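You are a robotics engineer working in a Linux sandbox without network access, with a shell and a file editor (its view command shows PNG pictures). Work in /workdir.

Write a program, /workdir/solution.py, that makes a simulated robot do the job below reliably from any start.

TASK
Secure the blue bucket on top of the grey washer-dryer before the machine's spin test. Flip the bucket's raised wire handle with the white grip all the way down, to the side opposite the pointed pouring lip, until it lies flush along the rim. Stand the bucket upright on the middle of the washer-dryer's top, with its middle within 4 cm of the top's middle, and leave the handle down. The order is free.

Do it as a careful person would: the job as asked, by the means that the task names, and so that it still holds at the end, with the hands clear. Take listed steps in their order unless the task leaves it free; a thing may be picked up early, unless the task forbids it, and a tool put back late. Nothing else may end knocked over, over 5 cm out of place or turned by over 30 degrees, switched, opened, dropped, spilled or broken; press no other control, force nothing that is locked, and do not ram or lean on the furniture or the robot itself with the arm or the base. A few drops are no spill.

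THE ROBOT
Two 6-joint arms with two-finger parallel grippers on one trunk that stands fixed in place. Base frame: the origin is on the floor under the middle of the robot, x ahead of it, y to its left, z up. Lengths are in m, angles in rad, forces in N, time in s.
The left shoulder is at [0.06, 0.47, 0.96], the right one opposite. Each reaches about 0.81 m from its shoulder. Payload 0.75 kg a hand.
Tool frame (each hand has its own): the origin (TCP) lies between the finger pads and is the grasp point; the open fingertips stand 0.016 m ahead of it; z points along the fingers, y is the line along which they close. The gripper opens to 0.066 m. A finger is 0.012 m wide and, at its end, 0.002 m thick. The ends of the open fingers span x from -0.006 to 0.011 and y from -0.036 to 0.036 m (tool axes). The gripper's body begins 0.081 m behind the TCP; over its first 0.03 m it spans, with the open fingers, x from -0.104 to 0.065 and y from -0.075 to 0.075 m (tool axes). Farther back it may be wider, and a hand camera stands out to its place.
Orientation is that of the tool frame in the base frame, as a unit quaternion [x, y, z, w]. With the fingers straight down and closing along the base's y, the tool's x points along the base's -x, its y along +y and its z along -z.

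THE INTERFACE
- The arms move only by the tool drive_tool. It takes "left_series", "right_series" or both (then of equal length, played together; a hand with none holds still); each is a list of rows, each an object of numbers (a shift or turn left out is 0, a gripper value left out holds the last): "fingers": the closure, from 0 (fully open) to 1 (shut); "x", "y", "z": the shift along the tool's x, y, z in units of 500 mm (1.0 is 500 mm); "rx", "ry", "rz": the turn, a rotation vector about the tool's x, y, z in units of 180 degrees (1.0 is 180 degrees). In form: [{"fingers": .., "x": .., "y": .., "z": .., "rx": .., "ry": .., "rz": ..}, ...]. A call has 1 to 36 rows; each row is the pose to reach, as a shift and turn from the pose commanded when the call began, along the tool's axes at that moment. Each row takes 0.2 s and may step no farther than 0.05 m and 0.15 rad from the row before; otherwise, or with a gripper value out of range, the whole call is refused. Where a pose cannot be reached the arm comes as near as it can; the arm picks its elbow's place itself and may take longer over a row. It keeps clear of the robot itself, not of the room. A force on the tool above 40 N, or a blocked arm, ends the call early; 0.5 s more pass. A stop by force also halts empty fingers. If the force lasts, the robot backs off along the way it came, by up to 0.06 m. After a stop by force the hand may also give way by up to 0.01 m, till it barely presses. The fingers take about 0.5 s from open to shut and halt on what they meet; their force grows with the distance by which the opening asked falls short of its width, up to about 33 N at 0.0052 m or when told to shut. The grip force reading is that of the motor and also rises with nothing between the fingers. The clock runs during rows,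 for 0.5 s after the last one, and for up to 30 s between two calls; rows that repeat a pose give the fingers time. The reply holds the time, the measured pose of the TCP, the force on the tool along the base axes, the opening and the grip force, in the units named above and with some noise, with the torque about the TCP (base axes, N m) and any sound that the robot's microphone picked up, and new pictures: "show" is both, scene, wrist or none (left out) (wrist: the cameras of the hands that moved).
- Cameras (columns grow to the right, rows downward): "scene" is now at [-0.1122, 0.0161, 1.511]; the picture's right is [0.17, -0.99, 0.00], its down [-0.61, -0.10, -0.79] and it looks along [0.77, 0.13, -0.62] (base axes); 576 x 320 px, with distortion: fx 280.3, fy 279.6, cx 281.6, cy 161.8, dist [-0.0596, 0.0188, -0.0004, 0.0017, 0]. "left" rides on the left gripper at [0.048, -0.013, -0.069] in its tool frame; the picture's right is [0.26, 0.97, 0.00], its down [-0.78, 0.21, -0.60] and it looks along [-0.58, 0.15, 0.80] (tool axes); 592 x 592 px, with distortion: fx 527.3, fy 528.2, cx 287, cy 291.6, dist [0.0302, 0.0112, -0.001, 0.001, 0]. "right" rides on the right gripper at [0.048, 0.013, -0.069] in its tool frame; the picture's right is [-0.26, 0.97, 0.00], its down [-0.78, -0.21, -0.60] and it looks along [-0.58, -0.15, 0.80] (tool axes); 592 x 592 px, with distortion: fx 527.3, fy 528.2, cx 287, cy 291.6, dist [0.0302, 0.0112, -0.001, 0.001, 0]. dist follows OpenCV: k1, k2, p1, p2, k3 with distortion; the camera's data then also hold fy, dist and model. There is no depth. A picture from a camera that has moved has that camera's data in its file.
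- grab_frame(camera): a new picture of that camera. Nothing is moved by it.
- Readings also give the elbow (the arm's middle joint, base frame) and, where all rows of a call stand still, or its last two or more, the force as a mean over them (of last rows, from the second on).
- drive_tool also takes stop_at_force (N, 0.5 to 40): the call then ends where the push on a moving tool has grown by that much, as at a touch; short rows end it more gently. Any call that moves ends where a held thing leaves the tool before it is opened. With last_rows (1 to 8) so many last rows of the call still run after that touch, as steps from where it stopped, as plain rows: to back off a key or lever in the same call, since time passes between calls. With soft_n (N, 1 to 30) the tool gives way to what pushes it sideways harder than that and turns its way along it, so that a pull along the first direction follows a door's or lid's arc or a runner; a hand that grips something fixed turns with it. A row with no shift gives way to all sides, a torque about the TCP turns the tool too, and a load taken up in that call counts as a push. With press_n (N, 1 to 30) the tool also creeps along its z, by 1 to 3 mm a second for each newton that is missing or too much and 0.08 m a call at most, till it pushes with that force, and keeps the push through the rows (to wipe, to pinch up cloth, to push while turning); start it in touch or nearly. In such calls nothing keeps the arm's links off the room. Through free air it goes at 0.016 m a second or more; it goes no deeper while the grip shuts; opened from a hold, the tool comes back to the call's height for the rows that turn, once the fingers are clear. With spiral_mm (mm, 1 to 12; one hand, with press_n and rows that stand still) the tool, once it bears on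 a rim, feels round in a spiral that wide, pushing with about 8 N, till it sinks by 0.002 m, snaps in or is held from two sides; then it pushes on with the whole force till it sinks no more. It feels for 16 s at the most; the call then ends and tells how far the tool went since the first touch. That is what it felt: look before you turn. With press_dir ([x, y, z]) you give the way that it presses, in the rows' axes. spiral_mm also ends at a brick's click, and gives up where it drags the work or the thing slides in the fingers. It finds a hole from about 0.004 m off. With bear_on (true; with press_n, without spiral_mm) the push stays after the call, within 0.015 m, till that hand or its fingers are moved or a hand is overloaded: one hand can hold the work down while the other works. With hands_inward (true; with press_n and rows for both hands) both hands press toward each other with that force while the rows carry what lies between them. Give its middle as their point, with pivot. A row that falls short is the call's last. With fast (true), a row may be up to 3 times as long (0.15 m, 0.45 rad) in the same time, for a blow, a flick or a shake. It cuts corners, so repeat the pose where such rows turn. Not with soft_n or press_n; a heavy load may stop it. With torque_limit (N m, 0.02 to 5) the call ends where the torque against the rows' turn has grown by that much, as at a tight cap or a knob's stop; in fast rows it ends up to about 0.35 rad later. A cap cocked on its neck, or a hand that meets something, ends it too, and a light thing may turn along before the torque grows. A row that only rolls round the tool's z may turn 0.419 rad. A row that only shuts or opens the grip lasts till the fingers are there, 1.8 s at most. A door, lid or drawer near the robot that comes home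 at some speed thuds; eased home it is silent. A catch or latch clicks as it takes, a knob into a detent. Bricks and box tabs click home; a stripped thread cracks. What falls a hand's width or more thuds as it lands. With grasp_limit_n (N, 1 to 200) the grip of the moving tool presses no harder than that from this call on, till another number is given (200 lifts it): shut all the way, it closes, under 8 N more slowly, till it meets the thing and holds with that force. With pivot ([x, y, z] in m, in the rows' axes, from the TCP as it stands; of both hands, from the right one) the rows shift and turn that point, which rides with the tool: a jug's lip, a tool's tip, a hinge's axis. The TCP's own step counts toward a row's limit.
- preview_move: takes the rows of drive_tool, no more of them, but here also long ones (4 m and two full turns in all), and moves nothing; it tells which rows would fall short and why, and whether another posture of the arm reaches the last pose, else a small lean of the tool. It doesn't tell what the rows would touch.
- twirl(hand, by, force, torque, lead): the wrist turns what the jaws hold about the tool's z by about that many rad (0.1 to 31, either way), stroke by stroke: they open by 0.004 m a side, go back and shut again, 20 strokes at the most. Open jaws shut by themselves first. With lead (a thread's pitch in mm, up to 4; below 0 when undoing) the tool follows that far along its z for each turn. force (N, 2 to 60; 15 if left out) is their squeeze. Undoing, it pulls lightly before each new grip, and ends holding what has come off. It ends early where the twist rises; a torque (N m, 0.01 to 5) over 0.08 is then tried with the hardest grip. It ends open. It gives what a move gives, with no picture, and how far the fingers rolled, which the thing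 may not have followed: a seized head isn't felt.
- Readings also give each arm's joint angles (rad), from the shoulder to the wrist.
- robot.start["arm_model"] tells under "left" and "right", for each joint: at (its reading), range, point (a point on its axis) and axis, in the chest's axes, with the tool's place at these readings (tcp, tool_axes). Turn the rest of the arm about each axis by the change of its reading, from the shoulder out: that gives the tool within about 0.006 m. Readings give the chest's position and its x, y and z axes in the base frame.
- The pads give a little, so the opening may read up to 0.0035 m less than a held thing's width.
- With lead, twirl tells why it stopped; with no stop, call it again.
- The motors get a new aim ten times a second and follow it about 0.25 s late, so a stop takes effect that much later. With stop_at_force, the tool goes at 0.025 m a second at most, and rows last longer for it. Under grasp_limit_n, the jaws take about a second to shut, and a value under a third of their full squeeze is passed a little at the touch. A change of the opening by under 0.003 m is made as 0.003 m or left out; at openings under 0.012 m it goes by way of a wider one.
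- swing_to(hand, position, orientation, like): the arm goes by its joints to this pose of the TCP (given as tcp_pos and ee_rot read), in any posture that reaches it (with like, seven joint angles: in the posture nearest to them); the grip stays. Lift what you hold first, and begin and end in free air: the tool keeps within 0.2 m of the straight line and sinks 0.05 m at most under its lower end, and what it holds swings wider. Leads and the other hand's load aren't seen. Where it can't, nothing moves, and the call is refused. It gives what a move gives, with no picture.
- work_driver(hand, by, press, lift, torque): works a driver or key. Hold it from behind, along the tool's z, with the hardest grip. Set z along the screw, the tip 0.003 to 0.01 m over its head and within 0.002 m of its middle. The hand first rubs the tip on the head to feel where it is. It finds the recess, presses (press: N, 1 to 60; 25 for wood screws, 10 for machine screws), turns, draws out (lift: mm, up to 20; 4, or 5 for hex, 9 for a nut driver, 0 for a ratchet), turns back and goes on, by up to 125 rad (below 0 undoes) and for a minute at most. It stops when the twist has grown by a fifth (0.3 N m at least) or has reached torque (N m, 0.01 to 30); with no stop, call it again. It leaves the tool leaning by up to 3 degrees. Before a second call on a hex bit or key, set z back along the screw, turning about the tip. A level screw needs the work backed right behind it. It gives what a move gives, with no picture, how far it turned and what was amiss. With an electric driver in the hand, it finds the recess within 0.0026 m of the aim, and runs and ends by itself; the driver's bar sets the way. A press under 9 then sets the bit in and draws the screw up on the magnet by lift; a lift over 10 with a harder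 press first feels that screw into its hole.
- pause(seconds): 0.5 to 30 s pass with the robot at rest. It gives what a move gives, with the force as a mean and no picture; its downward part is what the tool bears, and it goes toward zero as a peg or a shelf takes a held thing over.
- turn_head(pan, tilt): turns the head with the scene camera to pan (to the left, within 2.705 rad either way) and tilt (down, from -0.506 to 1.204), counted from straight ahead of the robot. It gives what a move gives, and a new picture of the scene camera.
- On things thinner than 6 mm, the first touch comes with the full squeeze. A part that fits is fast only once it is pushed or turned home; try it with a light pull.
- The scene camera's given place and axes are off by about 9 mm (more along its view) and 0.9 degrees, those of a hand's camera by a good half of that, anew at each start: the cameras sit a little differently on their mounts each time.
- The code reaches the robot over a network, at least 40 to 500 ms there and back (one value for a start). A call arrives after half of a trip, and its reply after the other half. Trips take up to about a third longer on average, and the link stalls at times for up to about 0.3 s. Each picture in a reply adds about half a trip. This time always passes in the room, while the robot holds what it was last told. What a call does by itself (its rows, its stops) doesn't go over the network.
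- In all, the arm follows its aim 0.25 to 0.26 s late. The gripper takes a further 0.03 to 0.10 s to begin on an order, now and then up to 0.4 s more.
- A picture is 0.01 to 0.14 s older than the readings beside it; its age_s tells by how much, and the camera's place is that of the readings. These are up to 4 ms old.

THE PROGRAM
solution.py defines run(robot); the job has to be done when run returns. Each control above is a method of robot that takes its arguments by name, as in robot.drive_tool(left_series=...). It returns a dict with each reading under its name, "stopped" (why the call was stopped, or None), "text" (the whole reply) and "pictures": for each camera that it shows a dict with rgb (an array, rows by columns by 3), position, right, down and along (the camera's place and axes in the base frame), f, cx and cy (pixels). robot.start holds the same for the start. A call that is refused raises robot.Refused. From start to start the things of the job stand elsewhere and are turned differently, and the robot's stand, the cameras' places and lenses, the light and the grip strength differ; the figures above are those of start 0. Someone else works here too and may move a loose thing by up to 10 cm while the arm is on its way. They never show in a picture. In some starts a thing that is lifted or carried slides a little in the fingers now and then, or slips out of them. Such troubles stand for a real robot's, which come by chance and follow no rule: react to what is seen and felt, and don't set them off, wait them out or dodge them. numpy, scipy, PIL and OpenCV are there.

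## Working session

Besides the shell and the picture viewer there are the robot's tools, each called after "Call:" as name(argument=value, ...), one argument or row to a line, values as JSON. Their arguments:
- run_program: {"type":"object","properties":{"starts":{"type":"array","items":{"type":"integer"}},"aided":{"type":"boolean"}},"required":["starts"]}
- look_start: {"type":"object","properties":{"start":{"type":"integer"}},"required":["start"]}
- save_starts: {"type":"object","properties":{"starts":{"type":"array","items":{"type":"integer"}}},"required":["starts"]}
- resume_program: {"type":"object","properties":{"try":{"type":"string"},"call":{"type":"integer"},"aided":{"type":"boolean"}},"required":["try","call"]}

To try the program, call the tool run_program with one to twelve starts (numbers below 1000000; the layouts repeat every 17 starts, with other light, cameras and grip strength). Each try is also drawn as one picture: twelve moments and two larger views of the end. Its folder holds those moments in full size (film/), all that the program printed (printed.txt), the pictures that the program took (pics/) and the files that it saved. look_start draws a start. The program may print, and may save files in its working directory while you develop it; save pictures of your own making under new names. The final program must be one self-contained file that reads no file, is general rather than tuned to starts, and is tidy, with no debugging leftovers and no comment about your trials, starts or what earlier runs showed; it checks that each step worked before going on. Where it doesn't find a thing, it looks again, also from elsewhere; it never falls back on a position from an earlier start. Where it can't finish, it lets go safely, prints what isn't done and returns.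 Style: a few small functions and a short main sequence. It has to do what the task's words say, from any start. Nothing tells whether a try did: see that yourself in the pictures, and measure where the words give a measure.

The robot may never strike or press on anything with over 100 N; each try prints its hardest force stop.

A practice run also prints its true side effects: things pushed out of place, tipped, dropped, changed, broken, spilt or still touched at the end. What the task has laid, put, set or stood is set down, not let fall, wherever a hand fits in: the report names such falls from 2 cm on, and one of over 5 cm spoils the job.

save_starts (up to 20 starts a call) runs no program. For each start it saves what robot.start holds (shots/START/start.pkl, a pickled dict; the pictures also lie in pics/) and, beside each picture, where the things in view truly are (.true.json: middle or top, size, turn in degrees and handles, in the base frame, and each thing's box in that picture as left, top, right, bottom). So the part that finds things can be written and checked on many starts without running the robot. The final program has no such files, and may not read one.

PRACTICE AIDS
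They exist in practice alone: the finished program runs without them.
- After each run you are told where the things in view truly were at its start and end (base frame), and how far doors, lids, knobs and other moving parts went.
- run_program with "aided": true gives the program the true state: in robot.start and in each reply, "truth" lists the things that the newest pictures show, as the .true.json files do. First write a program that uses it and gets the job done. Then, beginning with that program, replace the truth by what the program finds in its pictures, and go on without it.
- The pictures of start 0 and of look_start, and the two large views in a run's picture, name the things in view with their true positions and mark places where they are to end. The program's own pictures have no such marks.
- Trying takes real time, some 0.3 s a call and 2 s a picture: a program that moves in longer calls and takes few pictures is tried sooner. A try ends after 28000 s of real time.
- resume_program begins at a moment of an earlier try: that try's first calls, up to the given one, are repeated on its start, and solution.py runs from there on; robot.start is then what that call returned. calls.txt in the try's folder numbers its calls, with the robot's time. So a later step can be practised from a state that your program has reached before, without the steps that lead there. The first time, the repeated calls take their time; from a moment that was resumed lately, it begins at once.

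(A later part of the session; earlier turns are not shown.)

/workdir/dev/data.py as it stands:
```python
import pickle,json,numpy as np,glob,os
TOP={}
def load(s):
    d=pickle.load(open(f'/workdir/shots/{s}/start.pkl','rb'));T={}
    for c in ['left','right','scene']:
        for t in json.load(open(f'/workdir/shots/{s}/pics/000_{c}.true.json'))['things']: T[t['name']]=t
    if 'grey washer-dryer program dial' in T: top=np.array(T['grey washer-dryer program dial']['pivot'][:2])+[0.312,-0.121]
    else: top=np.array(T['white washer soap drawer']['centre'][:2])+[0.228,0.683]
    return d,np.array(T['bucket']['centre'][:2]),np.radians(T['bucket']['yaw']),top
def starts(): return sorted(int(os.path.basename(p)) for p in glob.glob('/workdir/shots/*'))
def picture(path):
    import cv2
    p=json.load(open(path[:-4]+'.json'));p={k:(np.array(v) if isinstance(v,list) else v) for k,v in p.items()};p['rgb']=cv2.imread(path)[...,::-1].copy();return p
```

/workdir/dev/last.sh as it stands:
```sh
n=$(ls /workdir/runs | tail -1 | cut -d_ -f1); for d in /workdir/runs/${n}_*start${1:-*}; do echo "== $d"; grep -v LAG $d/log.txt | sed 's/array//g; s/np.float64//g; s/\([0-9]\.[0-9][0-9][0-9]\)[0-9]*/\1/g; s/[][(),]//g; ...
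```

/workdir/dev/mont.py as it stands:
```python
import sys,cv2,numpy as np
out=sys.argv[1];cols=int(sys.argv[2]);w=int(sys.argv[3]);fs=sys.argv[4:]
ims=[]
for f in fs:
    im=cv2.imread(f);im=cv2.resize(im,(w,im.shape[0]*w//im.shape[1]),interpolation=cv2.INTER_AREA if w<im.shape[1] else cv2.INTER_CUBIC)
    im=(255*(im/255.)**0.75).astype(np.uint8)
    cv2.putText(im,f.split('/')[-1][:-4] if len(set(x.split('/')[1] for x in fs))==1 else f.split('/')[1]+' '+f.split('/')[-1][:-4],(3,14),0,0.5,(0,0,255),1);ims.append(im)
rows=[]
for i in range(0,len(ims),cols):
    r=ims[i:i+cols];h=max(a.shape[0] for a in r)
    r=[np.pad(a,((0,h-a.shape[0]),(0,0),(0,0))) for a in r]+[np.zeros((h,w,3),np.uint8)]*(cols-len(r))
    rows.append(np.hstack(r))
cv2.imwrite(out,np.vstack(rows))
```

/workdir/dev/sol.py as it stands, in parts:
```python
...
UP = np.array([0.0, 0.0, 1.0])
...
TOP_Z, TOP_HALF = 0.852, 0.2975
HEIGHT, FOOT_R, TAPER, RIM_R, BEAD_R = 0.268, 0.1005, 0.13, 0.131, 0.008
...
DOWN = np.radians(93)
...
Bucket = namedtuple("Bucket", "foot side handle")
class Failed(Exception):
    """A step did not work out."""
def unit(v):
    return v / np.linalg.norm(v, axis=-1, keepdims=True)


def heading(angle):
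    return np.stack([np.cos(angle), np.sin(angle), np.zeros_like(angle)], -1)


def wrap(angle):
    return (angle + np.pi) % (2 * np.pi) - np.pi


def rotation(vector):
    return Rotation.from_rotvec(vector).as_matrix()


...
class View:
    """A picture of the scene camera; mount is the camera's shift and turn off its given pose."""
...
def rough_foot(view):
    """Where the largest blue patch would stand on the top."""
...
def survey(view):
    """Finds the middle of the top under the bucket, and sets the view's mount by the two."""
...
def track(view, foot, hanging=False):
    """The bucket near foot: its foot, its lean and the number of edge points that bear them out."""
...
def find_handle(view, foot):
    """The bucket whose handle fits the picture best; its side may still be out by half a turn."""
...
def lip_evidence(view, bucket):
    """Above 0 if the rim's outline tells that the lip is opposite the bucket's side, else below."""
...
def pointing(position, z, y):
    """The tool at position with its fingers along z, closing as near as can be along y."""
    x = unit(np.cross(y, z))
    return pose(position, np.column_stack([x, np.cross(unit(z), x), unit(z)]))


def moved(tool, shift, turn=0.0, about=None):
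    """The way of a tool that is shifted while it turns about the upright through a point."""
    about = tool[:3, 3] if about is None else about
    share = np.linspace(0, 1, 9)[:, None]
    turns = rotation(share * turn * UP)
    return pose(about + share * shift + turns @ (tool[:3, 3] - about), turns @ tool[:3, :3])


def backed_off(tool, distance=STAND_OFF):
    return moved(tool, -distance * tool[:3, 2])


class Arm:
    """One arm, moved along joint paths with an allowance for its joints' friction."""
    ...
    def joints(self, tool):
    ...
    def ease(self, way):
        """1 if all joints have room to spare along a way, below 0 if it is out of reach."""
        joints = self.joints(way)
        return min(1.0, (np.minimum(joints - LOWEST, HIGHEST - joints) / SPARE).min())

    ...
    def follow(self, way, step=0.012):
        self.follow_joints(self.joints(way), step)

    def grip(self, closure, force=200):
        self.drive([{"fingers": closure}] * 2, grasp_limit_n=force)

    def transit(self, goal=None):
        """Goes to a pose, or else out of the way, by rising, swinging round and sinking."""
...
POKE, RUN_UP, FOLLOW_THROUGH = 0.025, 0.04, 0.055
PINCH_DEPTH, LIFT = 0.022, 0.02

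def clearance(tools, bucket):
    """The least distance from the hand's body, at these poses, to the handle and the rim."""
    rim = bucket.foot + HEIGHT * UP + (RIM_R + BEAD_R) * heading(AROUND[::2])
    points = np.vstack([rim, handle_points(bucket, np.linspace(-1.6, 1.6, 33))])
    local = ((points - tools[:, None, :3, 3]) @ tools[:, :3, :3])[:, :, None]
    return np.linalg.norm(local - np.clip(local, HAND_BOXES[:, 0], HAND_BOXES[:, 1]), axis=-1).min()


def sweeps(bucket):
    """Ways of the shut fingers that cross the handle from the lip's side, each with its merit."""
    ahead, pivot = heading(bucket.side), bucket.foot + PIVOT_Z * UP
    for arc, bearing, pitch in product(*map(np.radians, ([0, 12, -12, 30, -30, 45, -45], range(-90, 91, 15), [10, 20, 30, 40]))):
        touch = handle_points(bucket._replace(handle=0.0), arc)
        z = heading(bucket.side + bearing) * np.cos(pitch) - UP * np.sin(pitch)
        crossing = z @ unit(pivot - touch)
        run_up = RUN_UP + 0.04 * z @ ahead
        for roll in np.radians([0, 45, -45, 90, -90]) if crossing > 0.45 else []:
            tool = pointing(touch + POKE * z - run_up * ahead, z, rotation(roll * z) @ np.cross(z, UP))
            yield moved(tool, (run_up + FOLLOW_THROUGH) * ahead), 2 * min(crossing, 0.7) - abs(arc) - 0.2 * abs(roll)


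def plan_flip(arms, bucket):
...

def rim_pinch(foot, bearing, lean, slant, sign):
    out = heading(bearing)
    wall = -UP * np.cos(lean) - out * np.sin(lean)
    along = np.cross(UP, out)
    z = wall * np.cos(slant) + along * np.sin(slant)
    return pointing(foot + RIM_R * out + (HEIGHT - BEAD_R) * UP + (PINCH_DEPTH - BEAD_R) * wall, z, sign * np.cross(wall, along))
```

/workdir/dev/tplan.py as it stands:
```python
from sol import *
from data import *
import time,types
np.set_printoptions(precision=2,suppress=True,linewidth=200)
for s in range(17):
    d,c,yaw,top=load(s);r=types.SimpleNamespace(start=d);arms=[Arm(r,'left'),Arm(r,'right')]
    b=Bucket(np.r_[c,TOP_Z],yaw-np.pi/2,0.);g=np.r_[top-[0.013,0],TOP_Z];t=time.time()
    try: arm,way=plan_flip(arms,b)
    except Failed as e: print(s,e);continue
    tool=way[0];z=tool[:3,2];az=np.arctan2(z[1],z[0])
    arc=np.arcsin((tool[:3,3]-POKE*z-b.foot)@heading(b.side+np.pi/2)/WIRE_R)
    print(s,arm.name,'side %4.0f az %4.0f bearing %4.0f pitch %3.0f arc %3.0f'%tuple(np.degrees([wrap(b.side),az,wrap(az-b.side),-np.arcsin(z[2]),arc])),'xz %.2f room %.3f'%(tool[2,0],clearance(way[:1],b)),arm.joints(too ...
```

```bash
cd /workdir/dev; sed -i 's/rotation(roll \* z) @ np.cross(z, UP)/rotation(roll * z) @ np.cross(UP, z)/' plan.py; cat see.py arm.py plan.py > sol.py; python tplan.py
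cat > e6.py <<'E'

def run(robot):
    arms = [Arm(robot, "left"), Arm(robot, "right")]
    view = View(robot.start["pictures"]["scene"], np.zeros(6))
    middle = survey(view); mount = view.mount
    look = lambda: View(robot.grab_frame(camera="scene")["pictures"]["scene"], mount)
    foot, _, support = track(view, rough_foot(view))
    bucket = find_handle(view, foot)
    if lip_evidence(view, bucket) < 0:
        bucket = Bucket(foot, bucket.side + np.pi, -bucket.handle)
    arm, way = plan_flip(arms, bucket)
    arm.grip(1)
    arm.transit(backed_off(way[0])[-1]); look()
    arm.follow(backed_off(way[0])[::-1]); look()
    arm.follow(way); look()
    arm.follow(backed_off(arm.tool)); arm.transit(); arm.grip(0)
    arm = arms[0]
    for k, (off, lean) in enumerate([(35, 25), (35, 10), (-35, 25), (-35, 10)]):
        view = look()
        foot, _, support = track(view, rough_foot(view))
        bucket = find_handle(view, foot)
        facing = np.arctan2(*(arm.shoulder - foot)[1::-1])
        bearing = facing + np.radians(off)
        tools = [rim_pinch(foot, bearing, np.radians(lean), np.radians(sl), sg) for sl in (0, 15, -15, 30, -30) for sg in (1, -1)]
        tool = max(tools, key=lambda t: arm.ease(backed_off(t, 0.07)))
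        print('VARIANT', off, lean, 'from side', np.degrees(wrap(bearing - bucket.side)), arm.ease(backed_off(tool, 0.07)), arm.joints(tool))
        arm.transit(backed_off(tool, 0.07)[-1])
        arm.follow(backed_off(tool, 0.07)[::-1]); robot.grab_frame(camera='left')
        arm.grip(1); robot.grab_frame(camera='left')
        held = arm.tool
        arm.follow(moved(held, 0.02 * UP), 0.006)
        arm.follow(moved(arm.tool, 0.02 * UP), 0.006)
        print(track(look(), foot + 0.02 * UP, True)); robot.grab_frame(camera='left')
        shift = unit(middle - foot) * 0.04 * (1 if k % 2 == 0 else -1)
        arm.follow(moved(arm.tool, shift), 0.006)
        arm.follow(moved(held, shift)[-1], 0.005)
        arm.grip(0)
        arm.follow(backed_off(arm.tool, 0.07)); arm.transit()
E
cat sol.py e6.py dbg.py > ../solution.py
```

```text
0 left side -162 az  -87 bearing   75 pitch  30 arc -30 xz -0.61 room 0.022 [-0.37  0.38  0.87 -0.93  1.39  0.29] [-0.54  0.08  1.31 -0.89  1.18  0.29] 0.7s
1 right side  114 az   69 bearing  -45 pitch  20 arc  30 xz -0.66 room 0.048 [ 0.69  0.26  1.16  0.78  0.72 -0.05] [0.94 0.47 0.83 0.41 0.68 0.37] 0.5s
2 left side -103 az  -73 bearing   30 pitch  40 arc -12 xz -0.77 room 0.050 [-0.36  0.07  1.17 -0.67  1.34  0.87] [-0.67  0.21  0.98 -0.48  1.22  0.6 ] 0.8s
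3 left side -174 az  -99 bearing   75 pitch  10 arc -30 xz -0.70 room 0.022 [-0.49  0.48  0.9  -1.33  1.28  0.54] [-0.63  0.15  1.4  -1.37  1.11  0.68] 0.6s
4 left side -119 az  -74 bearing   45 pitch  30 arc -30 xz -0.61 room 0.047 [-0.28  0.4   0.85 -0.87  1.29  0.2 ] [-0.55  0.34  0.93 -0.72  1.09  0.03] 0.7s
5 left side   63 az    3 bearing  -60 pitch  20 arc  30 xz -0.66 room 0.035 [-1.27  0.35  1.01  1.17  1.41 -0.5 ] [-1.06  0.07  1.4   1.15  1.18 -0.53] 0.6s
6 left side  -31 az  -31 bearing    0 pitch  30 arc  -0 xz -0.87 room 0.075 [-0.79 -0.12  1.47  0.31  0.78 -0.35] [-0.72  0.37  0.82  0.19  0.92 -0.21] 0.6s
7 left side -110 az  -65 bearing   45 pitch  30 arc -12 xz -0.61 room 0.042 [-0.43  0.17  1.12 -0.7   1.05  0.01] [-0.71  0.28  0.96 -0.45  0.94 -0.29] 0.6s
8 left side -104 az  -59 bearing   45 pitch  30 arc -12 xz -0.61 room 0.042 [-0.32  0.21  1.06 -0.7   1.07  0.01] [-0.6   0.32  0.89 -0.46  0.97 -0.29] 0.6s
9 right side  -18 az   27 bearing   45 pitch  40 arc -30 xz -0.77 room 0.042 [ 1.17  0.25  0.99 -0.55  1.22  0.7 ] [ 0.9   0.37  0.8  -0.36  1.17  0.43] 0.8s
10 left side  -95 az  -65 bearing   30 pitch  40 arc -12 xz -0.77 room 0.050 [-0.3   0.05  1.19 -0.63  1.29  0.82] [-0.6   0.22  0.95 -0.43  1.2   0.53] 0.7s
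11 left side   60 az    0 bearing  -60 pitch  30 arc  30 xz -0.61 room 0.033 [-1.24  0.31  0.98  0.97  1.44 -0.37] [-1.01  0.07  1.32  0.9   1.2  -0.32] 0.6s
12 left side -127 az  -82 bearing   45 pitch  30 arc -30 xz -0.61 room 0.047 [-0.37  0.34  0.94 -0.9   1.31  0.26] [-0.64  0.27  1.05 -0.76  1.09  0.1 ] 0.5s
13 left side -126 az  -81 bearing   45 pitch  30 arc -30 xz -0.61 room 0.047 [-0.18  0.19  1.15 -0.98  1.41  0.42] [-0.47  0.06  1.33 -0.88  1.15  0.28] 0.6s
14 left side -131 az  -86 bearing   45 pitch  20 arc -30 xz -0.66 room 0.048 [-0.36  0.48  0.82 -1.1   1.29  0.36] [-0.61  0.34  1.03 -1.02  1.03  0.3 ] 0.5s
15 left side -124 az  -79 bearing   45 pitch  20 arc -30 xz -0.66 room 0.048 [-0.29  0.41  0.92 -1.09  1.22  0.37] [-0.56  0.32  1.07 -0.99  0.97  0.28] 0.4s
16 left side -123 az  -78 bearing   45 pitch  30 arc -12 xz -0.61 room 0.042 [-0.43  0.31  0.91 -0.82  1.25  0.13] [-0.71  0.31  0.92 -0.64  1.07 -0.08] 0.5s
```

Call:
run_program(
  starts=[0,6],
  aided=true,
)

```text
start 0: the program ran to its end; ended at 163 s after 75 calls; force stops 0; side effects: none; picture: runs/012_start0/film.png
truly, at the start (base frame, m): bucket handle middle [0.466, 0.072, 1.23], turned to 0.0 degrees (shut 93.0, open -93.0); bucket middle [0.466, 0.072, 0.984], turned -72.0 degrees; grey washer-dryer power button middle [0.337, 0.391, 0.817], slid to -0.0 (shut 0.0, open 0.002); masking tape strip middle [0.368, -0.478, 0.792], turned -90.0 degrees; grey washer-dryer program dial middle [0.327, 0.336, 0.797], turned to 45.0 degrees (shut 0.0, open 315.0); white washer soap drawer middle [0.423, -0.468, 0.77], slid to 0.0 (shut 0.0, open 0.17); masking tape strip middle [0.338, 0.221, 0.831], turned -90.0 degrees; white washer program dial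 middle [0.358, -0.669, 0.777], turned to 108.0 degrees (shut 0.0, open 324.0)
truly, at the end (base frame, m): bucket handle middle [0.381, -0.005, 1.09], turned to 93.0 degrees (shut 93.0, open -93.0); bucket middle [0.512, 0.016, 0.984], turned -81.0 degrees; grey washer-dryer top top [0.651, 0.215, 0.852], turned -90.0 degrees; masking tape strip middle [0.368, -0.478, 0.792], turned -90.0 degrees; white washer soap drawer middle [0.423, -0.468, 0.77], slid to 0.0 (shut 0.0, open 0.17); white washer program dial middle [0.358, -0.669, 0.777], turned to 108.0 degrees (shut 0.0, open 324.0)
truly, parts that move: bucket handle turns from 93 (shut) to -93 (open) degrees: 0 at the start, 0 to 93 on the way, 93 at the end; grey washer-dryer power button slides from 0 (shut) to 2 (open) mm: -0 at the start, -0 to -0 on the way, -0 at the end; grey washer-dryer program dial turns from 0 (shut) to 315 (open) degrees: 45 at the start, 45 to 45 on the way, 45 at the end; white washer soap drawer slides from 0 (shut) to 170 (open) mm: 0 at the start, 0 to 0 on the way, 0 at the end; white washer program dial turns from 0 (shut) to 324 (open) degrees: 108 at the start, 108 to 108 on the way, 108 at the end; grey washer-dryer spin dial turns from -90 (shut) to 90 (open) degrees: 30 at the start, 30 to 30 on the way, 30 at the end; grey washer-dryer start button slides from 0 (shut) to 2 (open) mm: -0 at the start, -0 to -0 on the way, -0 at the end

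start 6: the program ran to its end; ended at 156 s after 75 calls; force stops 0; side effects: none; picture: runs/012_start6/film.png
truly, at the start (base frame, m): bucket handle middle [0.476, 0.128, 1.23], turned to 0.0 degrees (shut 93.0, open -93.0); bucket middle [0.476, 0.128, 0.984], turned 59.0 degrees; masking tape strip middle [0.318, -0.478, 0.792], turned -90.0 degrees; grey washer-dryer program dial middle [0.277, 0.336, 0.797], turned to 45.0 degrees (shut 0.0, open 315.0); white washer soap drawer middle [0.373, -0.468, 0.77], slid to 0.0 (shut 0.0, open 0.17); masking tape strip middle [0.288, 0.221, 0.831], turned -90.0 degrees; white washer program dial middle [0.308, -0.669, 0.777], turned to 108.0 degrees (shut 0.0, open 324.0)
truly, at the end (base frame, m): bucket handle middle [0.552, 0.09, 1.09], turned to 93.0 degrees (shut 93.0, open -93.0); bucket middle [0.437, 0.155, 0.984], turned 60.0 degrees; masking tape strip middle [0.318, -0.478, 0.792], turned -90.0 degrees; white washer soap drawer middle [0.373, -0.468, 0.77], slid to 0.0 (shut 0.0, open 0.17); white washer program dial middle [0.308, -0.669, 0.777], turned to 108.0 degrees (shut 0.0, open 324.0)
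truly, parts that move: bucket handle turns from 93 (shut) to -93 (open) degrees: 0 at the start, 0 to 93 on the way, 93 at the end; grey washer-dryer program dial turns from 0 (shut) to 315 (open) degrees: 45 at the start, 45 to 45 on the way, 45 at the end; white washer soap drawer slides from 0 (shut) to 170 (open) mm: 0 at the start, 0 to 0 on the way, 0 at the end; white washer program dial turns from 0 (shut) to 324 (open) degrees: 108 at the start, 108 to 108 on the way, 108 at the end; grey washer-dryer spin dial turns from -90 (shut) to 90 (open) degrees: 30 at the start, 30 to 30 on the way, 30 at the end; grey washer-dryer power button slides from 0 (shut) to 2 (open) mm: -0 at the start, -0 to -0 on the way, -0 at the end
```

```bash
cd /workdir; sh dev/last.sh
```

```text
== /workdir/runs/012_start0
 TRUE 0.466 0.072 0.984 side -2.83 tilt 0 z 0.852 1.117 grip 0.466 0.072 1.243 0.0
 moved t 12.8 tcp 0.491 0.225 1.242 err mm 1.4 -0.7 -10.2 w 0.0
 moved t 15.9 tcp 0.498 0.122 1.215 err mm 3.1 0.4 0.7 w 0.0
 TRUE 0.466 0.072 0.984 side -2.83 tilt 0 z 0.852 1.117 grip 0.327 0.027 1.089 93.0
 moved t 18.8 tcp 0.394 0.092 1.219 err mm -1.1 2.2 4.5 w 0.0
 moved t 21.8 tcp 0.387 0.194 1.256 err mm -2.2 -1.1 0.2 w 0.0
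 moved t 28.4 tcp 0.495 0.601 1.41 err mm -3.3 -4.5 10.5 w 0.0
VARIANT 35 25 from side -30.006 1.0 -1.073 0.231 1.198 0.34 1.438 -2.468
 moved t 41.4 tcp 0.318 0.087 1.159 err mm 2. -0.6 -4. w 0.066
 moved t 43.6 tcp 0.345 0.084 1.099 err mm -0.7 0.7 -1. w 0.066
 TRUE 0.488 0.049 0.999 side -2.97 tilt 8 z 0.843 1.156 grip 0.328 0.027 1.118 79.1
 TRUE 0.472 0.058 0.987 side -2.9 tilt 2 z 0.851 1.124 grip 0.335 0.024 1.124 82.3
 moved t 46.9 tcp 0.342 0.082 1.114 err mm -1.5 -0.9 1.9 w 0.012
 TRUE 0.473 0.056 1.007 side -2.97 tilt 2 z 0.868 1.146 grip 0.333 0.025 1.143 81.0
 moved t 48.5 tcp 0.342 0.083 1.133 err mm -0.1 0.8 -0.7 w 0.006
0.469 0.051 0.877 0.04 0.07 65.999
 TRUE 0.501 0.079 1.002 side -2.97 tilt 3 z 0.861 1.143 grip 0.363 0.048 1.14 81.0
 moved t 51.0 tcp 0.372 0.106 1.13 err mm -0.7 -2.1 -3. w 0.006
 TRUE 0.508 0.079 0.985 side -2.97 tilt 0 z 0.852 1.119 grip 0.364 0.054 1.119 81.0
 moved t 53.4 tcp 0.374 0.112 1.108 err mm -0.2 3. 16. w 0.006
 TRUE 0.508 0.079 0.984 side -2.97 tilt 0 z 0.852 1.117 grip 0.365 0.054 1.089 93.0
 moved t 56.8 tcp 0.346 0.118 1.167 err mm 0.8 -0.9 -1.4 w 0.066
 moved t 67.3 tcp 0.49 0.602 1.406 err mm -7.4 -3.9 6.8 w 0.066
VARIANT 35 10 from side -18.632 1.0 -0.841 0.32 1.041 -0.083 1.478 -2.278
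 moved t 78.2 tcp 0.382 0.102 1.159 err mm 7.6 -0.9 -5.8 w 0.066
 TRUE 0.511 0.078 0.984 side -2.95 tilt 0 z 0.852 1.117 grip 0.367 0.052 1.089 93.0
 moved t 80.5 tcp 0.383 0.086 1.099 err mm -0.8 2.2 0.9 w 0.066
 TRUE 0.527 0.076 0.984 side -2.95 tilt 0 z 0.852 1.117 grip 0.384 0.049 1.091 92.5
 TRUE 0.518 0.079 0.993 side -2.95 tilt 5 z 0.846 1.14 grip 0.384 0.049 1.108 93.0
 moved t 84.4 tcp 0.383 0.085 1.113 err mm 0. 0.4 -1.5 w 0.028
 TRUE 0.515 0.08 1.009 side -2.95 tilt 6 z 0.858 1.16 grip 0.383 0.05 1.127 93.0
 moved t 86.0 tcp 0.383 0.085 1.132 err mm -0.3 0.6 -1. w 0.028
0.508 0.073 0.875 0.031 0.069 86.645
 TRUE 0.488 0.052 1.011 side -2.93 tilt 6 z 0.86 1.161 grip 0.357 0.021 1.129 93.0
 moved t 88.5 tcp 0.355 0.056 1.133 err mm 0.2 -0.3 1.3 w 0.028
 TRUE 0.498 0.047 0.986 side -2.95 tilt 1 z 0.851 1.121 grip 0.356 0.019 1.095 92.1
 moved t 91.0 tcp 0.355 0.055 1.098 err mm -0.1 -0.7 3.6 w 0.028
 TRUE 0.497 0.046 0.984 side -2.95 tilt 0 z 0.852 1.117 grip 0.354 0.018 1.089 93.0
 moved t 94.1 tcp 0.347 0.076 1.165 err mm 1.1 1.8 0.2 w 0.066
 moved t 104.7 tcp 0.489 0.606 1.405 err mm -8.5 0.5 5.7 w 0.066
VARIANT -35 25 from side -89.643 1.0 -0.6 0.238 1.209 -0.116 1.203 -0.824
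 moved t 111.5 tcp 0.459 0.185 1.152 err mm 4.8 1.5 -8.8 w 0.066
 moved t 113.7 tcp 0.478 0.159 1.1 err mm 0.9 0.8 0.9 w 0.066
 TRUE 0.499 0.03 0.986 side -2.97 tilt 1 z 0.851 1.121 grip 0.356 0.003 1.09 93.0
 TRUE 0.499 0.03 1.003 side -2.97 tilt 1 z 0.867 1.138 grip 0.356 0.003 1.108 93.0
 moved t 116.7 tcp 0.48 0.16 1.113 err mm 0.9 0.2 -2.9 w 0.018
 TRUE 0.499 0.03 1.024 side -2.97 tilt 1 z 0.888 1.159 grip 0.356 0.003 1.129 93.0
 moved t 118.3 tcp 0.479 0.16 1.134 err mm -0.6 -0.2 0.8 w 0.018
0.504 0.022 0.892 0.019 -0.036 98.801
 TRUE 0.525 0.061 1.023 side -2.97 tilt 1 z 0.888 1.158 grip 0.382 0.034 1.128 93.0
 moved t 120.8 tcp 0.505 0.191 1.133 err mm -0. 0.9 -0.5 w 0.018
 TRUE 0.526 0.059 0.985 side -2.97 tilt 0 z 0.852 1.118 grip 0.383 0.033 1.09 93.0
 moved t 123.2 tcp 0.506 0.191 1.093 err mm 1.1 0.3 -2.6 w 0.018
 TRUE 0.527 0.06 0.984 side -2.97 tilt 0 z 0.852 1.117 grip 0.383 0.034 1.089 93.0
 moved t 126.6 tcp 0.48 0.214 1.166 err mm -0.7 -1.5 4.2 w 0.065
 moved t 132.4 tcp 0.492 0.605 1.401 err mm -5.7 -0.2 1.3 w 0.065
VARIANT -35 10 from side -88.857 1.0 -0.71 0.302 1.135 0.336 1.268 -1.016
 moved t 140.1 tcp 0.465 0.178 1.156 err mm 0.9 1.4 -1.7 w 0.065
 moved t 142.3 tcp 0.501 0.173 1.098 err mm 0.3 -1.7 -0.7 w 0.065
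 TRUE 0.531 0.042 0.985 side -2.98 tilt 0 z 0.852 1.117 grip 0.387 0.02 1.09 92.9
 TRUE 0.529 0.048 0.991 side -2.98 tilt 4 z 0.849 1.133 grip 0.386 0.019 1.096 93.0
 moved t 145.6 tcp 0.501 0.172 1.111 err mm -0.4 -1. -4.5 w 0.015
 TRUE 0.528 0.05 1.007 side -3.0 tilt 5 z 0.863 1.152 grip 0.385 0.02 1.112 93.0
 moved t 147.2 tcp 0.502 0.172 1.129 err mm 0.4 -0.1 -1.3 w 0.015
0.531 0.051 0.875 0.086 -0.027 86.911
 TRUE 0.504 0.017 1.008 side -3.0 tilt 5 z 0.864 1.153 grip 0.361 -0.012 1.113 93.0
 moved t 149.7 tcp 0.478 0.139 1.131 err mm -0.2 -0.9 1.4 w 0.015
 TRUE 0.511 0.013 0.987 side -2.97 tilt 1 z 0.85 1.124 grip 0.367 -0.014 1.091 93.0
 moved t 152.1 tcp 0.479 0.141 1.101 err mm 0.7 0.3 5.7 w 0.015
 TRUE 0.512 0.016 0.984 side -2.98 tilt 0 z 0.852 1.117 grip 0.368 -0.007 1.089 93.0
 moved t 155.5 tcp 0.441 0.144 1.162 err mm -2. -0.5 0.5 w 0.066
 moved t 163.3 tcp 0.489 0.605 1.403 err mm -8.7 -0.4 4. w 0.066
== /workdir/runs/012_start6
 TRUE 0.476 0.128 0.984 side -0.54 tilt 0 z 0.852 1.117 grip 0.476 0.128 1.243 0.0
 moved t 12.0 tcp 0.337 0.219 1.283 err mm 2.1 3.9 -1.8 w 0.0
 moved t 14.9 tcp 0.419 0.163 1.226 err mm 1.7 -5.1 -3.1 w 0.0
 TRUE 0.476 0.128 0.984 side -0.54 tilt 0 z 0.852 1.117 grip 0.601 0.053 1.089 93.0
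 moved t 18.2 tcp 0.53 0.103 1.228 err mm -0.3 -0.2 -1.7 w 0.0
 moved t 21.1 tcp 0.447 0.152 1.286 err mm -0.4 2. 2.6 w 0.0
 moved t 25.7 tcp 0.493 0.604 1.401 err mm -5.1 -1.2 1.4 w 0.0
VARIANT 35 25 from side 165.834 1.0 -1.015 0.035 1.459 0.355 1.392 -2.532
 moved t 39.4 tcp 0.31 0.151 1.163 err mm 0.9 -1.4 -0. w 0.066
 moved t 41.5 tcp 0.337 0.15 1.099 err mm -1.6 -0.6 -0.8 w 0.066
 TRUE 0.48 0.145 0.997 side -0.42 tilt 8 z 0.841 1.153 grip 0.598 0.086 1.119 93.0
 TRUE 0.481 0.145 1.018 side -0.4 tilt 8 z 0.862 1.174 grip 0.599 0.086 1.14 93.0
 moved t 44.8 tcp 0.337 0.148 1.114 err mm 0.7 -0.4 0.8 w 0.005
 TRUE 0.482 0.144 1.038 side -0.4 tilt 8 z 0.882 1.195 grip 0.6 0.086 1.16 93.0
 moved t 46.4 tcp 0.338 0.148 1.133 err mm 0.8 -0.7 -0.3 w 0.005
0.486 0.158 0.908 0.004 -0.144 93.099
 TRUE 0.513 0.168 1.038 side -0.42 tilt 8 z 0.881 1.195 grip 0.63 0.108 1.159 93.0
 moved t 48.8 tcp 0.368 0.172 1.133 err mm -0.5 -1.4 -0.8 w 0.005
 TRUE 0.511 0.17 0.998 side -0.42 tilt 8 z 0.842 1.154 grip 0.629 0.111 1.119 93.0
 moved t 51.2 tcp 0.367 0.174 1.093 err mm -0.3 -0.3 0. w 0.005
 >> left hand out of reach approached as far as the arm can: row 1 row 1: the arm can't take that pose from this posture; short by 0.0 m and 0.052 rad
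 TRUE 0.51 0.169 0.984 side -0.42 tilt 0 z 0.852 1.117 grip 0.643 0.109 1.089 93.0
 moved t 55.0 tcp 0.343 0.179 1.17 err mm 3.8 3. 12.6 w 0.065
 moved t 65.5 tcp 0.498 0.601 1.399 err mm -0.2 -4.9 -0.4 w 0.065
VARIANT 35 10 from side 165.718 1.0 -0.72 0.02 1.452 -0.077 1.366 -2.294
 moved t 75.4 tcp 0.361 0.198 1.161 err mm 4.2 0.7 -4.3 w 0.065
 moved t 77.5 tcp 0.37 0.18 1.101 err mm 1. 0.6 2.6 w 0.065
 TRUE 0.503 0.178 0.984 side -0.35 tilt 0 z 0.852 1.117 grip 0.64 0.128 1.089 93.0
 TRUE 0.492 0.182 0.992 side -0.33 tilt 4 z 0.847 1.136 grip 0.637 0.135 1.086 93.0
 moved t 80.8 tcp 0.369 0.18 1.117 err mm -2.5 1.4 -3.6 w 0.005
 TRUE 0.489 0.181 1.007 side -0.33 tilt 5 z 0.859 1.156 grip 0.636 0.133 1.099 93.0
 moved t 82.4 tcp 0.37 0.179 1.135 err mm 0.1 -1. -1.8 w 0.005
0.465 0.195 0.875 0.005 0.086 99.132
 TRUE 0.453 0.159 1.004 side -0.33 tilt 6 z 0.854 1.155 grip 0.601 0.112 1.094 93.0
 moved t 84.8 tcp 0.335 0.157 1.134 err mm -0.4 -0.4 -0.9 w 0.005
 TRUE 0.463 0.156 0.988 side -0.35 tilt 2 z 0.848 1.128 grip 0.604 0.108 1.089 93.0
 moved t 87.0 tcp 0.337 0.159 1.109 err mm -1. 1.3 8.4 w 0.005
 TRUE 0.459 0.154 0.984 side -0.37 tilt 0 z 0.852 1.117 grip 0.595 0.103 1.089 93.0
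 moved t 91.2 tcp 0.325 0.178 1.177 err mm 2.5 1.6 1.8 w 0.065
 moved t 100.6 tcp 0.493 0.602 1.406 err mm -5.1 -3.8 6.6 w 0.065
VARIANT -35 25 from side 116.932 1.0 -0.304 -0.059 1.571 -0.363 1.385 -0.577
 moved t 106.6 tcp 0.404 0.314 1.157 err mm 2.7 -0.8 -5.6 w 0.065
 moved t 108.8 tcp 0.411 0.288 1.098 err mm 0.4 0.8 -1.5 w 0.065
 TRUE 0.448 0.152 0.989 side -0.45 tilt 3 z 0.848 1.13 grip 0.576 0.092 1.099 93.0
 TRUE 0.444 0.15 1.007 side -0.49 tilt 3 z 0.863 1.151 grip 0.57 0.087 1.118 93.0
 moved t 112.2 tcp 0.411 0.289 1.114 err mm -0.3 0.9 -4. w 0.007
 TRUE 0.444 0.15 1.026 side -0.49 tilt 4 z 0.882 1.171 grip 0.569 0.086 1.138 93.0
 moved t 113.8 tcp 0.411 0.289 1.134 err mm 0.2 0. -0.6 w 0.007
0.436 0.155 0.895 -0.045 -0.053 108.034
 TRUE 0.479 0.168 1.026 side -0.49 tilt 4 z 0.882 1.171 grip 0.606 0.106 1.138 93.0
 moved t 116.4 tcp 0.447 0.307 1.133 err mm -0.4 0.8 -0.3 w 0.007
 TRUE 0.482 0.165 0.992 side -0.49 tilt 4 z 0.846 1.138 grip 0.606 0.103 1.106 93.0
 moved t 118.8 tcp 0.447 0.304 1.098 err mm -0.3 -1.9 -0.4 w 0.007
 TRUE 0.484 0.161 0.984 side -0.49 tilt 0 z 0.852 1.117 grip 0.613 0.094 1.089 93.0
 moved t 122.2 tcp 0.435 0.331 1.171 err mm -0.3 0.8 3.3 w 0.065
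 moved t 127.6 tcp 0.495 0.605 1.397 err mm -3. -0.4 -2.7 w 0.065
VARIANT -35 10 from side 115.283 1.0 -0.377 0.091 1.34 -0.132 1.596 -0.724
 moved t 134.2 tcp 0.43 0.308 1.166 err mm 5.4 0.9 -1.1 w 0.065
 moved t 136.4 tcp 0.429 0.296 1.099 err mm 0.9 0.3 0.2 w 0.065
 TRUE 0.476 0.17 0.985 side -0.51 tilt 0 z 0.852 1.118 grip 0.604 0.099 1.09 93.0
 TRUE 0.473 0.177 0.991 side -0.52 tilt 3 z 0.847 1.135 grip 0.601 0.098 1.088 93.0
 moved t 139.6 tcp 0.43 0.296 1.113 err mm 1.6 1.1 -6.6 w 0.004
 TRUE 0.472 0.18 1.006 side -0.52 tilt 5 z 0.856 1.156 grip 0.602 0.099 1.099 93.0
 moved t 141.2 tcp 0.43 0.297 1.133 err mm -0.1 0.4 -0.7 w 0.005
0.455 0.206 0.874 0.096 0.014 106.149
 TRUE 0.437 0.16 1.006 side -0.52 tilt 5 z 0.856 1.156 grip 0.567 0.079 1.099 93.0
 moved t 143.7 tcp 0.395 0.278 1.133 err mm 0.4 -0.1 0.3 w 0.005
 TRUE 0.438 0.152 0.987 side -0.52 tilt 1 z 0.85 1.124 grip 0.565 0.078 1.089 93.0
 moved t 145.8 tcp 0.392 0.275 1.105 err mm -2. -0.7 5.3 w 0.004
 TRUE 0.437 0.155 0.984 side -0.52 tilt 0 z 0.852 1.117 grip 0.564 0.083 1.089 93.0
 moved t 150.1 tcp 0.387 0.286 1.174 err mm 0.7 -1.7 -0.3 w 0.065
 moved t 156.2 tcp 0.493 0.606 1.4 err mm -5.2 0.6 1. w 0.065
```

```bash
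cd /workdir; ls runs/012_start6/pics/*.png | xargs -n1 basename | tr '\n' ' '; python dev/mont.py dev/m0.png 4 400 $(ls runs/012_start6/pics/*left.png | sed -n '2,4p;8p') $(ls runs/012_start0/pics/*left.png | sed -n '2,3p;8,9p'); python dev/mont.py dev/m1.png 3 576 $(ls runs/012_start6/pics/*scene.png | sed -n '2,4p') $(ls runs/012_start0/pics/*scene.png | sed -n '2,4p')
```

```text
000_left.png 000_right.png 000_scene.png 005_scene.png 007_scene.png 009_scene.png 014_scene.png 020_left.png 022_left.png 025_scene.png 026_left.png 035_scene.png 040_left.png 043_left.png 046_scene.png 047_left.png 056_scene.png 060_left.png 062_left.png 066_scene.png 067_left.png 075_scene.png 079_left.png 081_left.png 084_scene.png 085_left.png 
```

View /workdir/dev/m0.png

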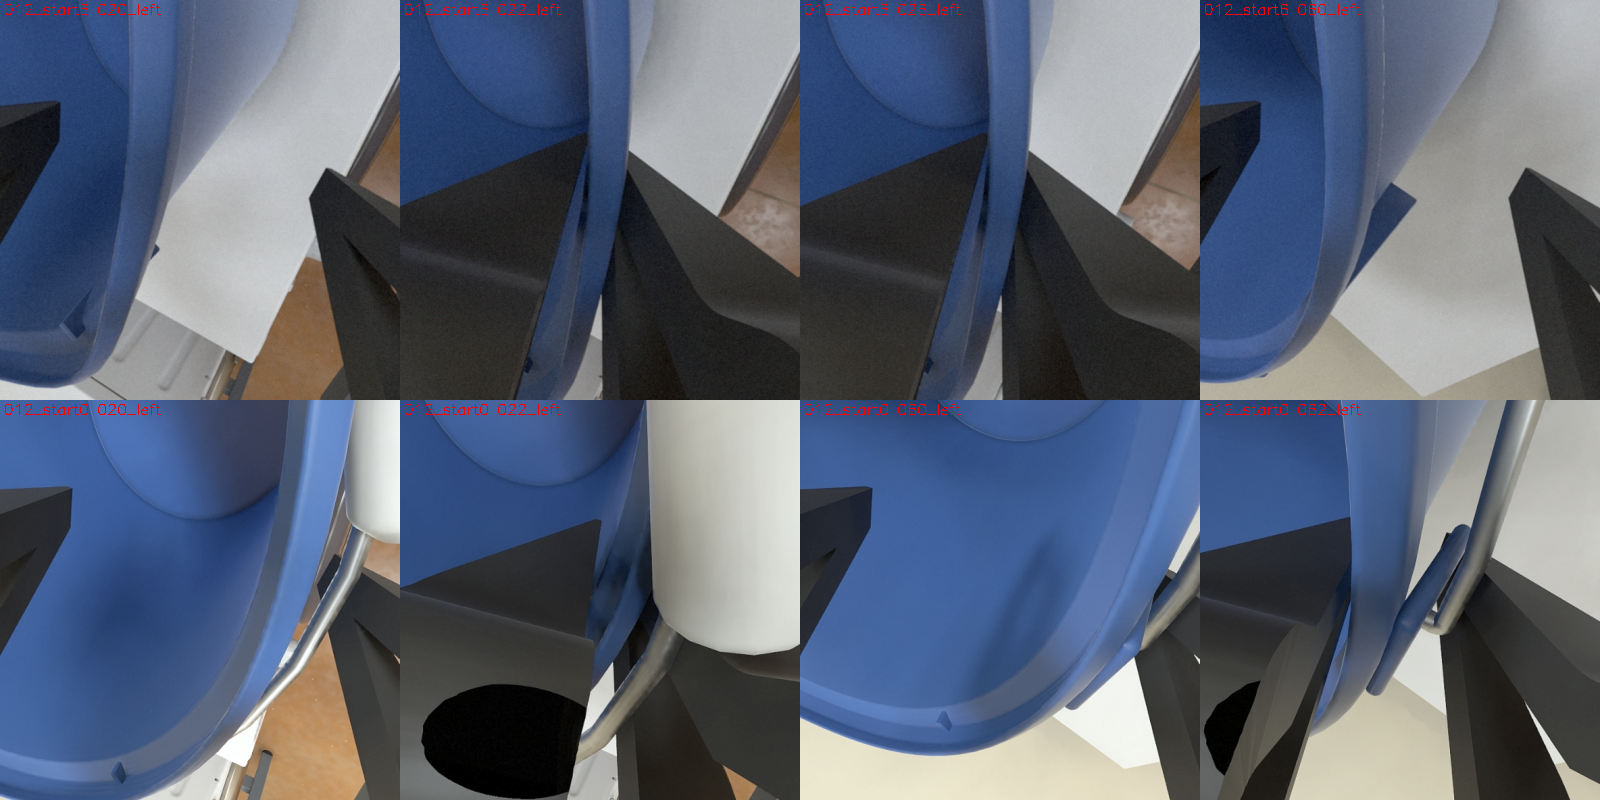

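View /workdir/dev/m1.png

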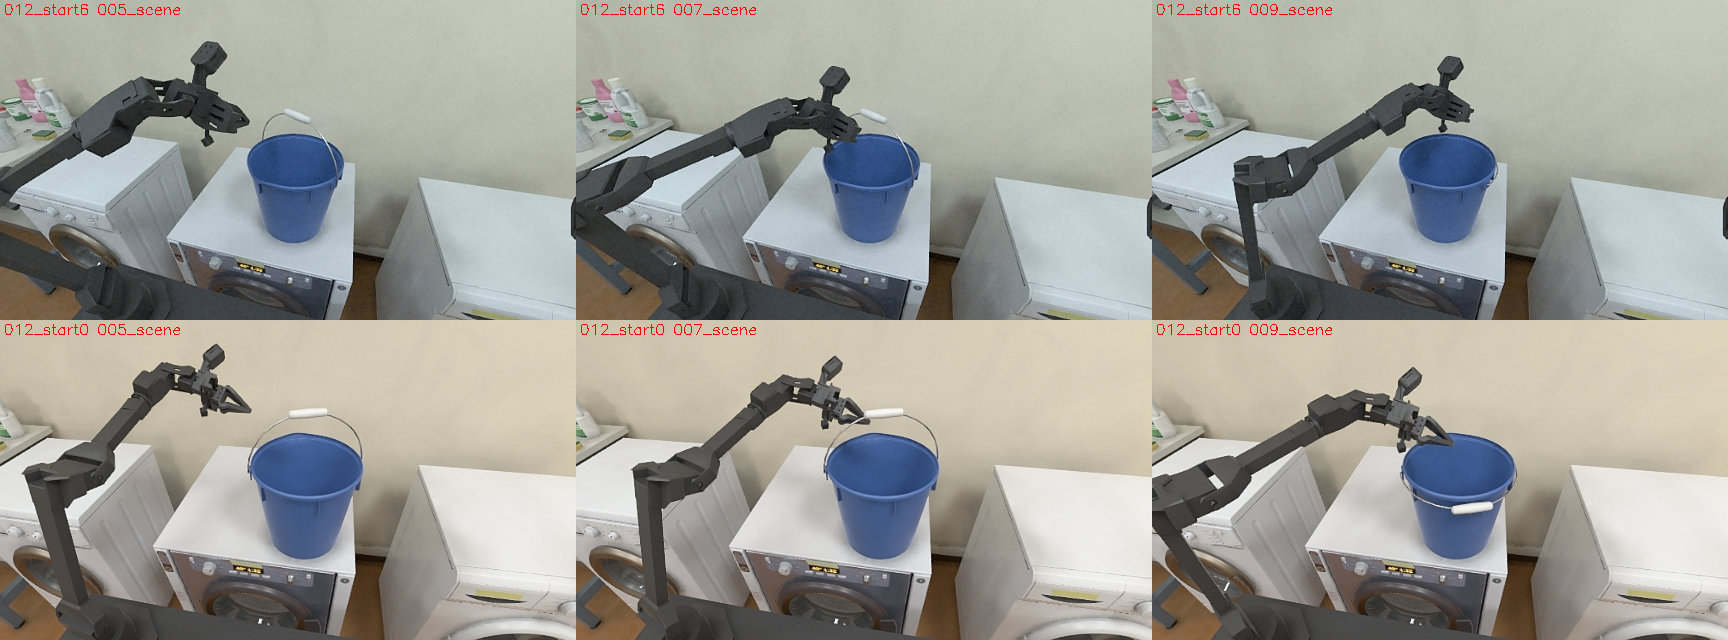

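```bash
cd /workdir/dev; python - <<'E'
s=open('plan.py').read()
s=s[:s.index('def rim_pinch(')]
s=s.replace("PINCH_DEPTH, LIFT = 0.022, 0.02","PINCH_DEPTH, HOVER, LIFT, GAP = 0.014, 0.065, 0.02, 0.014")
s+='''def pinches(bucket):
    """Poses that pinch the rim, each with its merit: best is a plain stretch and a level carry."""
    for bearing, lean, slant, sign in product(range(45, 316, 10), (19, 25), (0, 15, -15, 30, -30, 42, -42), (1, -1)):
        wired, on_lip = not 100 < bearing < 260, 160 < bearing < 200
        out = heading(bucket.side + np.radians(bearing))
        along = np.cross(UP, out)
        down = rotation(np.radians(lean) * along) @ -UP
        across = np.cross(down, along)
        point = bucket.foot + (RIM_R + 0.007 * (wired or on_lip)) * out + (HEIGHT - BEAD_R) * UP
        tool = pointing(point + PINCH_DEPTH * down, rotation(np.radians(slant) * across) @ down, sign * across)
        yield tool, -2.5 * wired - 0.7 * on_lip - lean / 8 - (slant / 35) ** 2


def plan_carry(arms, bucket, goal):
    """The best arm and its way from the pinch to the goal, or else part of the way."""
    options = [(arm, tool, merit + 40 * min(room, 0.025), ease)
               for arm, (tool, merit) in product(arms, pinches(bucket))
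               if (ease := arm.ease(backed_off(tool, HOVER))) > 0 and (room := clearance(tool[None], bucket)) > 0.012]
    for share in (1, 0.85, 0.6, 0.3):
        plans = []
        for (arm, tool, merit, ease), turn in product(options, np.radians(range(-60, 61, 15))):
            way = moved(tool, share * (goal - bucket.foot), turn, bucket.foot)
            margin = min(ease, arm.ease(np.vstack([way, backed_off(way[-1], HOVER)])))
            if margin > 0:
                plans.append((merit + 2.5 * margin - 0.7 * abs(turn), arm, way))
        if plans:
            return max(plans, key=lambda plan: plan[0])[1:]
    raise Failed("no arm can reach the rim")
'''
open('plan.py','w').write(s)
E
cat see.py arm.py plan.py > sol.py
cat > tplan2.py <<'E'
from sol import *
from data import *
import time,types,sys
np.set_printoptions(precision=2,suppress=True,linewidth=200)
def desc(arm,way,b,g):
    tool=way[0];rel=tool[:3,3]-b.foot;be=np.arctan2(rel[1],rel[0]);out=heading(be)
    slant=np.arcsin(tool[:3,2]@np.cross(UP,out));lean=np.arcsin(abs(tool[2,1]))
    T=way[-1]@np.linalg.inv(tool);turn=np.arctan2(T[1,0],T[0,0]);end=T[:3,:3]@b.foot+T[:3,3]
    return '%s side %4.0f bearing %4.0f (abs %4.0f) lean %2.0f slant %3.0f turn %3.0f'%(arm.name,*np.degrees([wrap(b.side),wrap(be-b.side),be,lean,slant,turn]))+' left %.3f room %.3f'%(np.linalg.norm(end-g),clearance(way[:1],b))+str(arm.joints(tool))+str(arm.joints(way[-1]))
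if __name__=='__main__':
  for s in range(17):
    d,c,yaw,top=load(s);r=types.SimpleNamespace(start=d);arms=[Arm(r,'left'),Arm(r,'right')]
    b=Bucket(np.r_[c,TOP_Z],yaw-np.pi/2,DOWN);g=np.r_[top-[0.013,0],TOP_Z];t=time.time()
    try: arm,way=plan_carry(arms,b,g)
    except Failed as e: print(s,e);continue
    print(s,desc(arm,way,b,g),'%.1fs'%(time.time()-t))
E
python tplan2.py; python --version; nproc
```

```text
0 left side -162 bearing -115 (abs   83) lean 19 slant -15 turn  30 left 0.000 room 0.035[-0.49  0.25  1.16 -0.2   1.36 -0.41][-0.22  0.42  0.91 -0.11  1.4  -0.67] 0.5s
1 left side  114 bearing   45 (abs  159) lean 19 slant   0 turn  -0 left 0.000 room 0.036[-0.96  0.25  1.14  0.18  1.47 -2.16][-0.54  0.38  0.96  0.06  1.48 -1.74] 0.6s
2 left side -103 bearing -135 (abs  122) lean 19 slant  -0 turn   0 left 0.000 room 0.035[-0.52 -0.08  1.57 -0.16  1.36 -1.06][-0.1   0.25  1.14 -0.26  1.54 -0.68] 0.6s
3 left side -174 bearing -105 (abs   81) lean 19 slant -30 turn  15 left 0.000 room 0.028[-0.77  0.15  1.37  0.06  1.01  2.43][-0.61  0.55  0.75  0.12  1.24  2.34] 0.6s
4 left side -119 bearing -115 (abs  126) lean 19 slant   0 turn   0 left 0.000 room 0.035[-0.48  0.34  1.01 -0.15  1.49 -1.12][-0.24  0.25  1.15 -0.21  1.49 -0.87] 0.4s
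5 left side   63 bearing  105 (abs  168) lean 19 slant  -0 turn  -0 left 0.000 room 0.035[-1.06  0.21  1.2   0.25  1.51 -2.41][-0.56  0.16  1.28  0.11  1.4  -1.93] 1.0s
6 left side  -31 bearing  155 (abs  124) lean 19 slant   0 turn  -0 left 0.000 room 0.035[-0.54  0.    1.47 -0.14  1.36 -1.12][-0.22  0.27  1.12 -0.22  1.51 -0.83] 0.6s
7 left side -110 bearing -115 (abs  135) lean 19 slant   0 turn  -0 left 0.000 room 0.035[-0.68  0.07  1.39 -0.04  1.35 -1.46][-0.51  0.34  1.01 -0.09  1.47 -1.3 ] 0.5s
8 left side -104 bearing -115 (abs  141) lean 19 slant  -0 turn  -0 left 0.000 room 0.035[-0.56  0.11  1.34 -0.04  1.36 -1.45][-0.3   0.34  1.01 -0.12  1.48 -1.2 ] 0.5s
9 left side  -18 bearing  145 (abs  127) lean 19 slant   0 turn  -0 left 0.000 room 0.035[-0.87  0.09  1.37 -0.02  1.35 -1.52][-0.35  0.3   1.07 -0.18  1.49 -1.01] 0.7s
10 left side  -95 bearing -145 (abs  120) lean 19 slant  -0 turn  -0 left 0.000 room 0.035[-0.38 -0.02  1.5  -0.21  1.4  -0.89][-0.2   0.31  1.06 -0.25  1.55 -0.75] 0.5s
11 left side   60 bearing  105 (abs  165) lean 19 slant   0 turn   0 left 0.000 room 0.035[-1.05  0.16  1.27  0.23  1.47 -2.35][-0.54  0.15  1.29  0.09  1.38 -1.85] 0.6s
12 left side -127 bearing -105 (abs  128) lean 19 slant   0 turn  -0 left 0.000 room 0.035[-0.65  0.23  1.18 -0.08  1.41 -1.31][-0.36  0.29  1.08 -0.17  1.48 -1.03] 0.5s
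13 left side -126 bearing -115 (abs  119) lean 19 slant  -0 turn   0 left 0.000 room 0.035[-0.4   0.09  1.37 -0.21  1.42 -0.9 ][-0.2   0.32  1.05 -0.25  1.56 -0.73] 0.5s
14 left side -131 bearing -105 (abs  124) lean 19 slant   0 turn  15 left 0.000 room 0.035[-0.64  0.36  0.98 -0.11  1.49 -1.24][-0.54  0.33  1.03 -0.06  1.46 -1.4 ] 0.5s
15 left side -124 bearing -105 (abs  131) lean 19 slant   0 turn   0 left 0.000 room 0.035[-0.58  0.34  1.02 -0.09  1.47 -1.3 ][-0.27  0.21  1.2  -0.18  1.45 -0.99] 0.4s
16 left side -123 bearing -115 (abs  122) lean 19 slant   0 turn   0 left 0.000 room 0.035[-0.65  0.11  1.34 -0.12  1.38 -1.2 ][-0.32  0.34  1.01 -0.21  1.53 -0.9 ] 0.5s
Python 3.13.15
2
```

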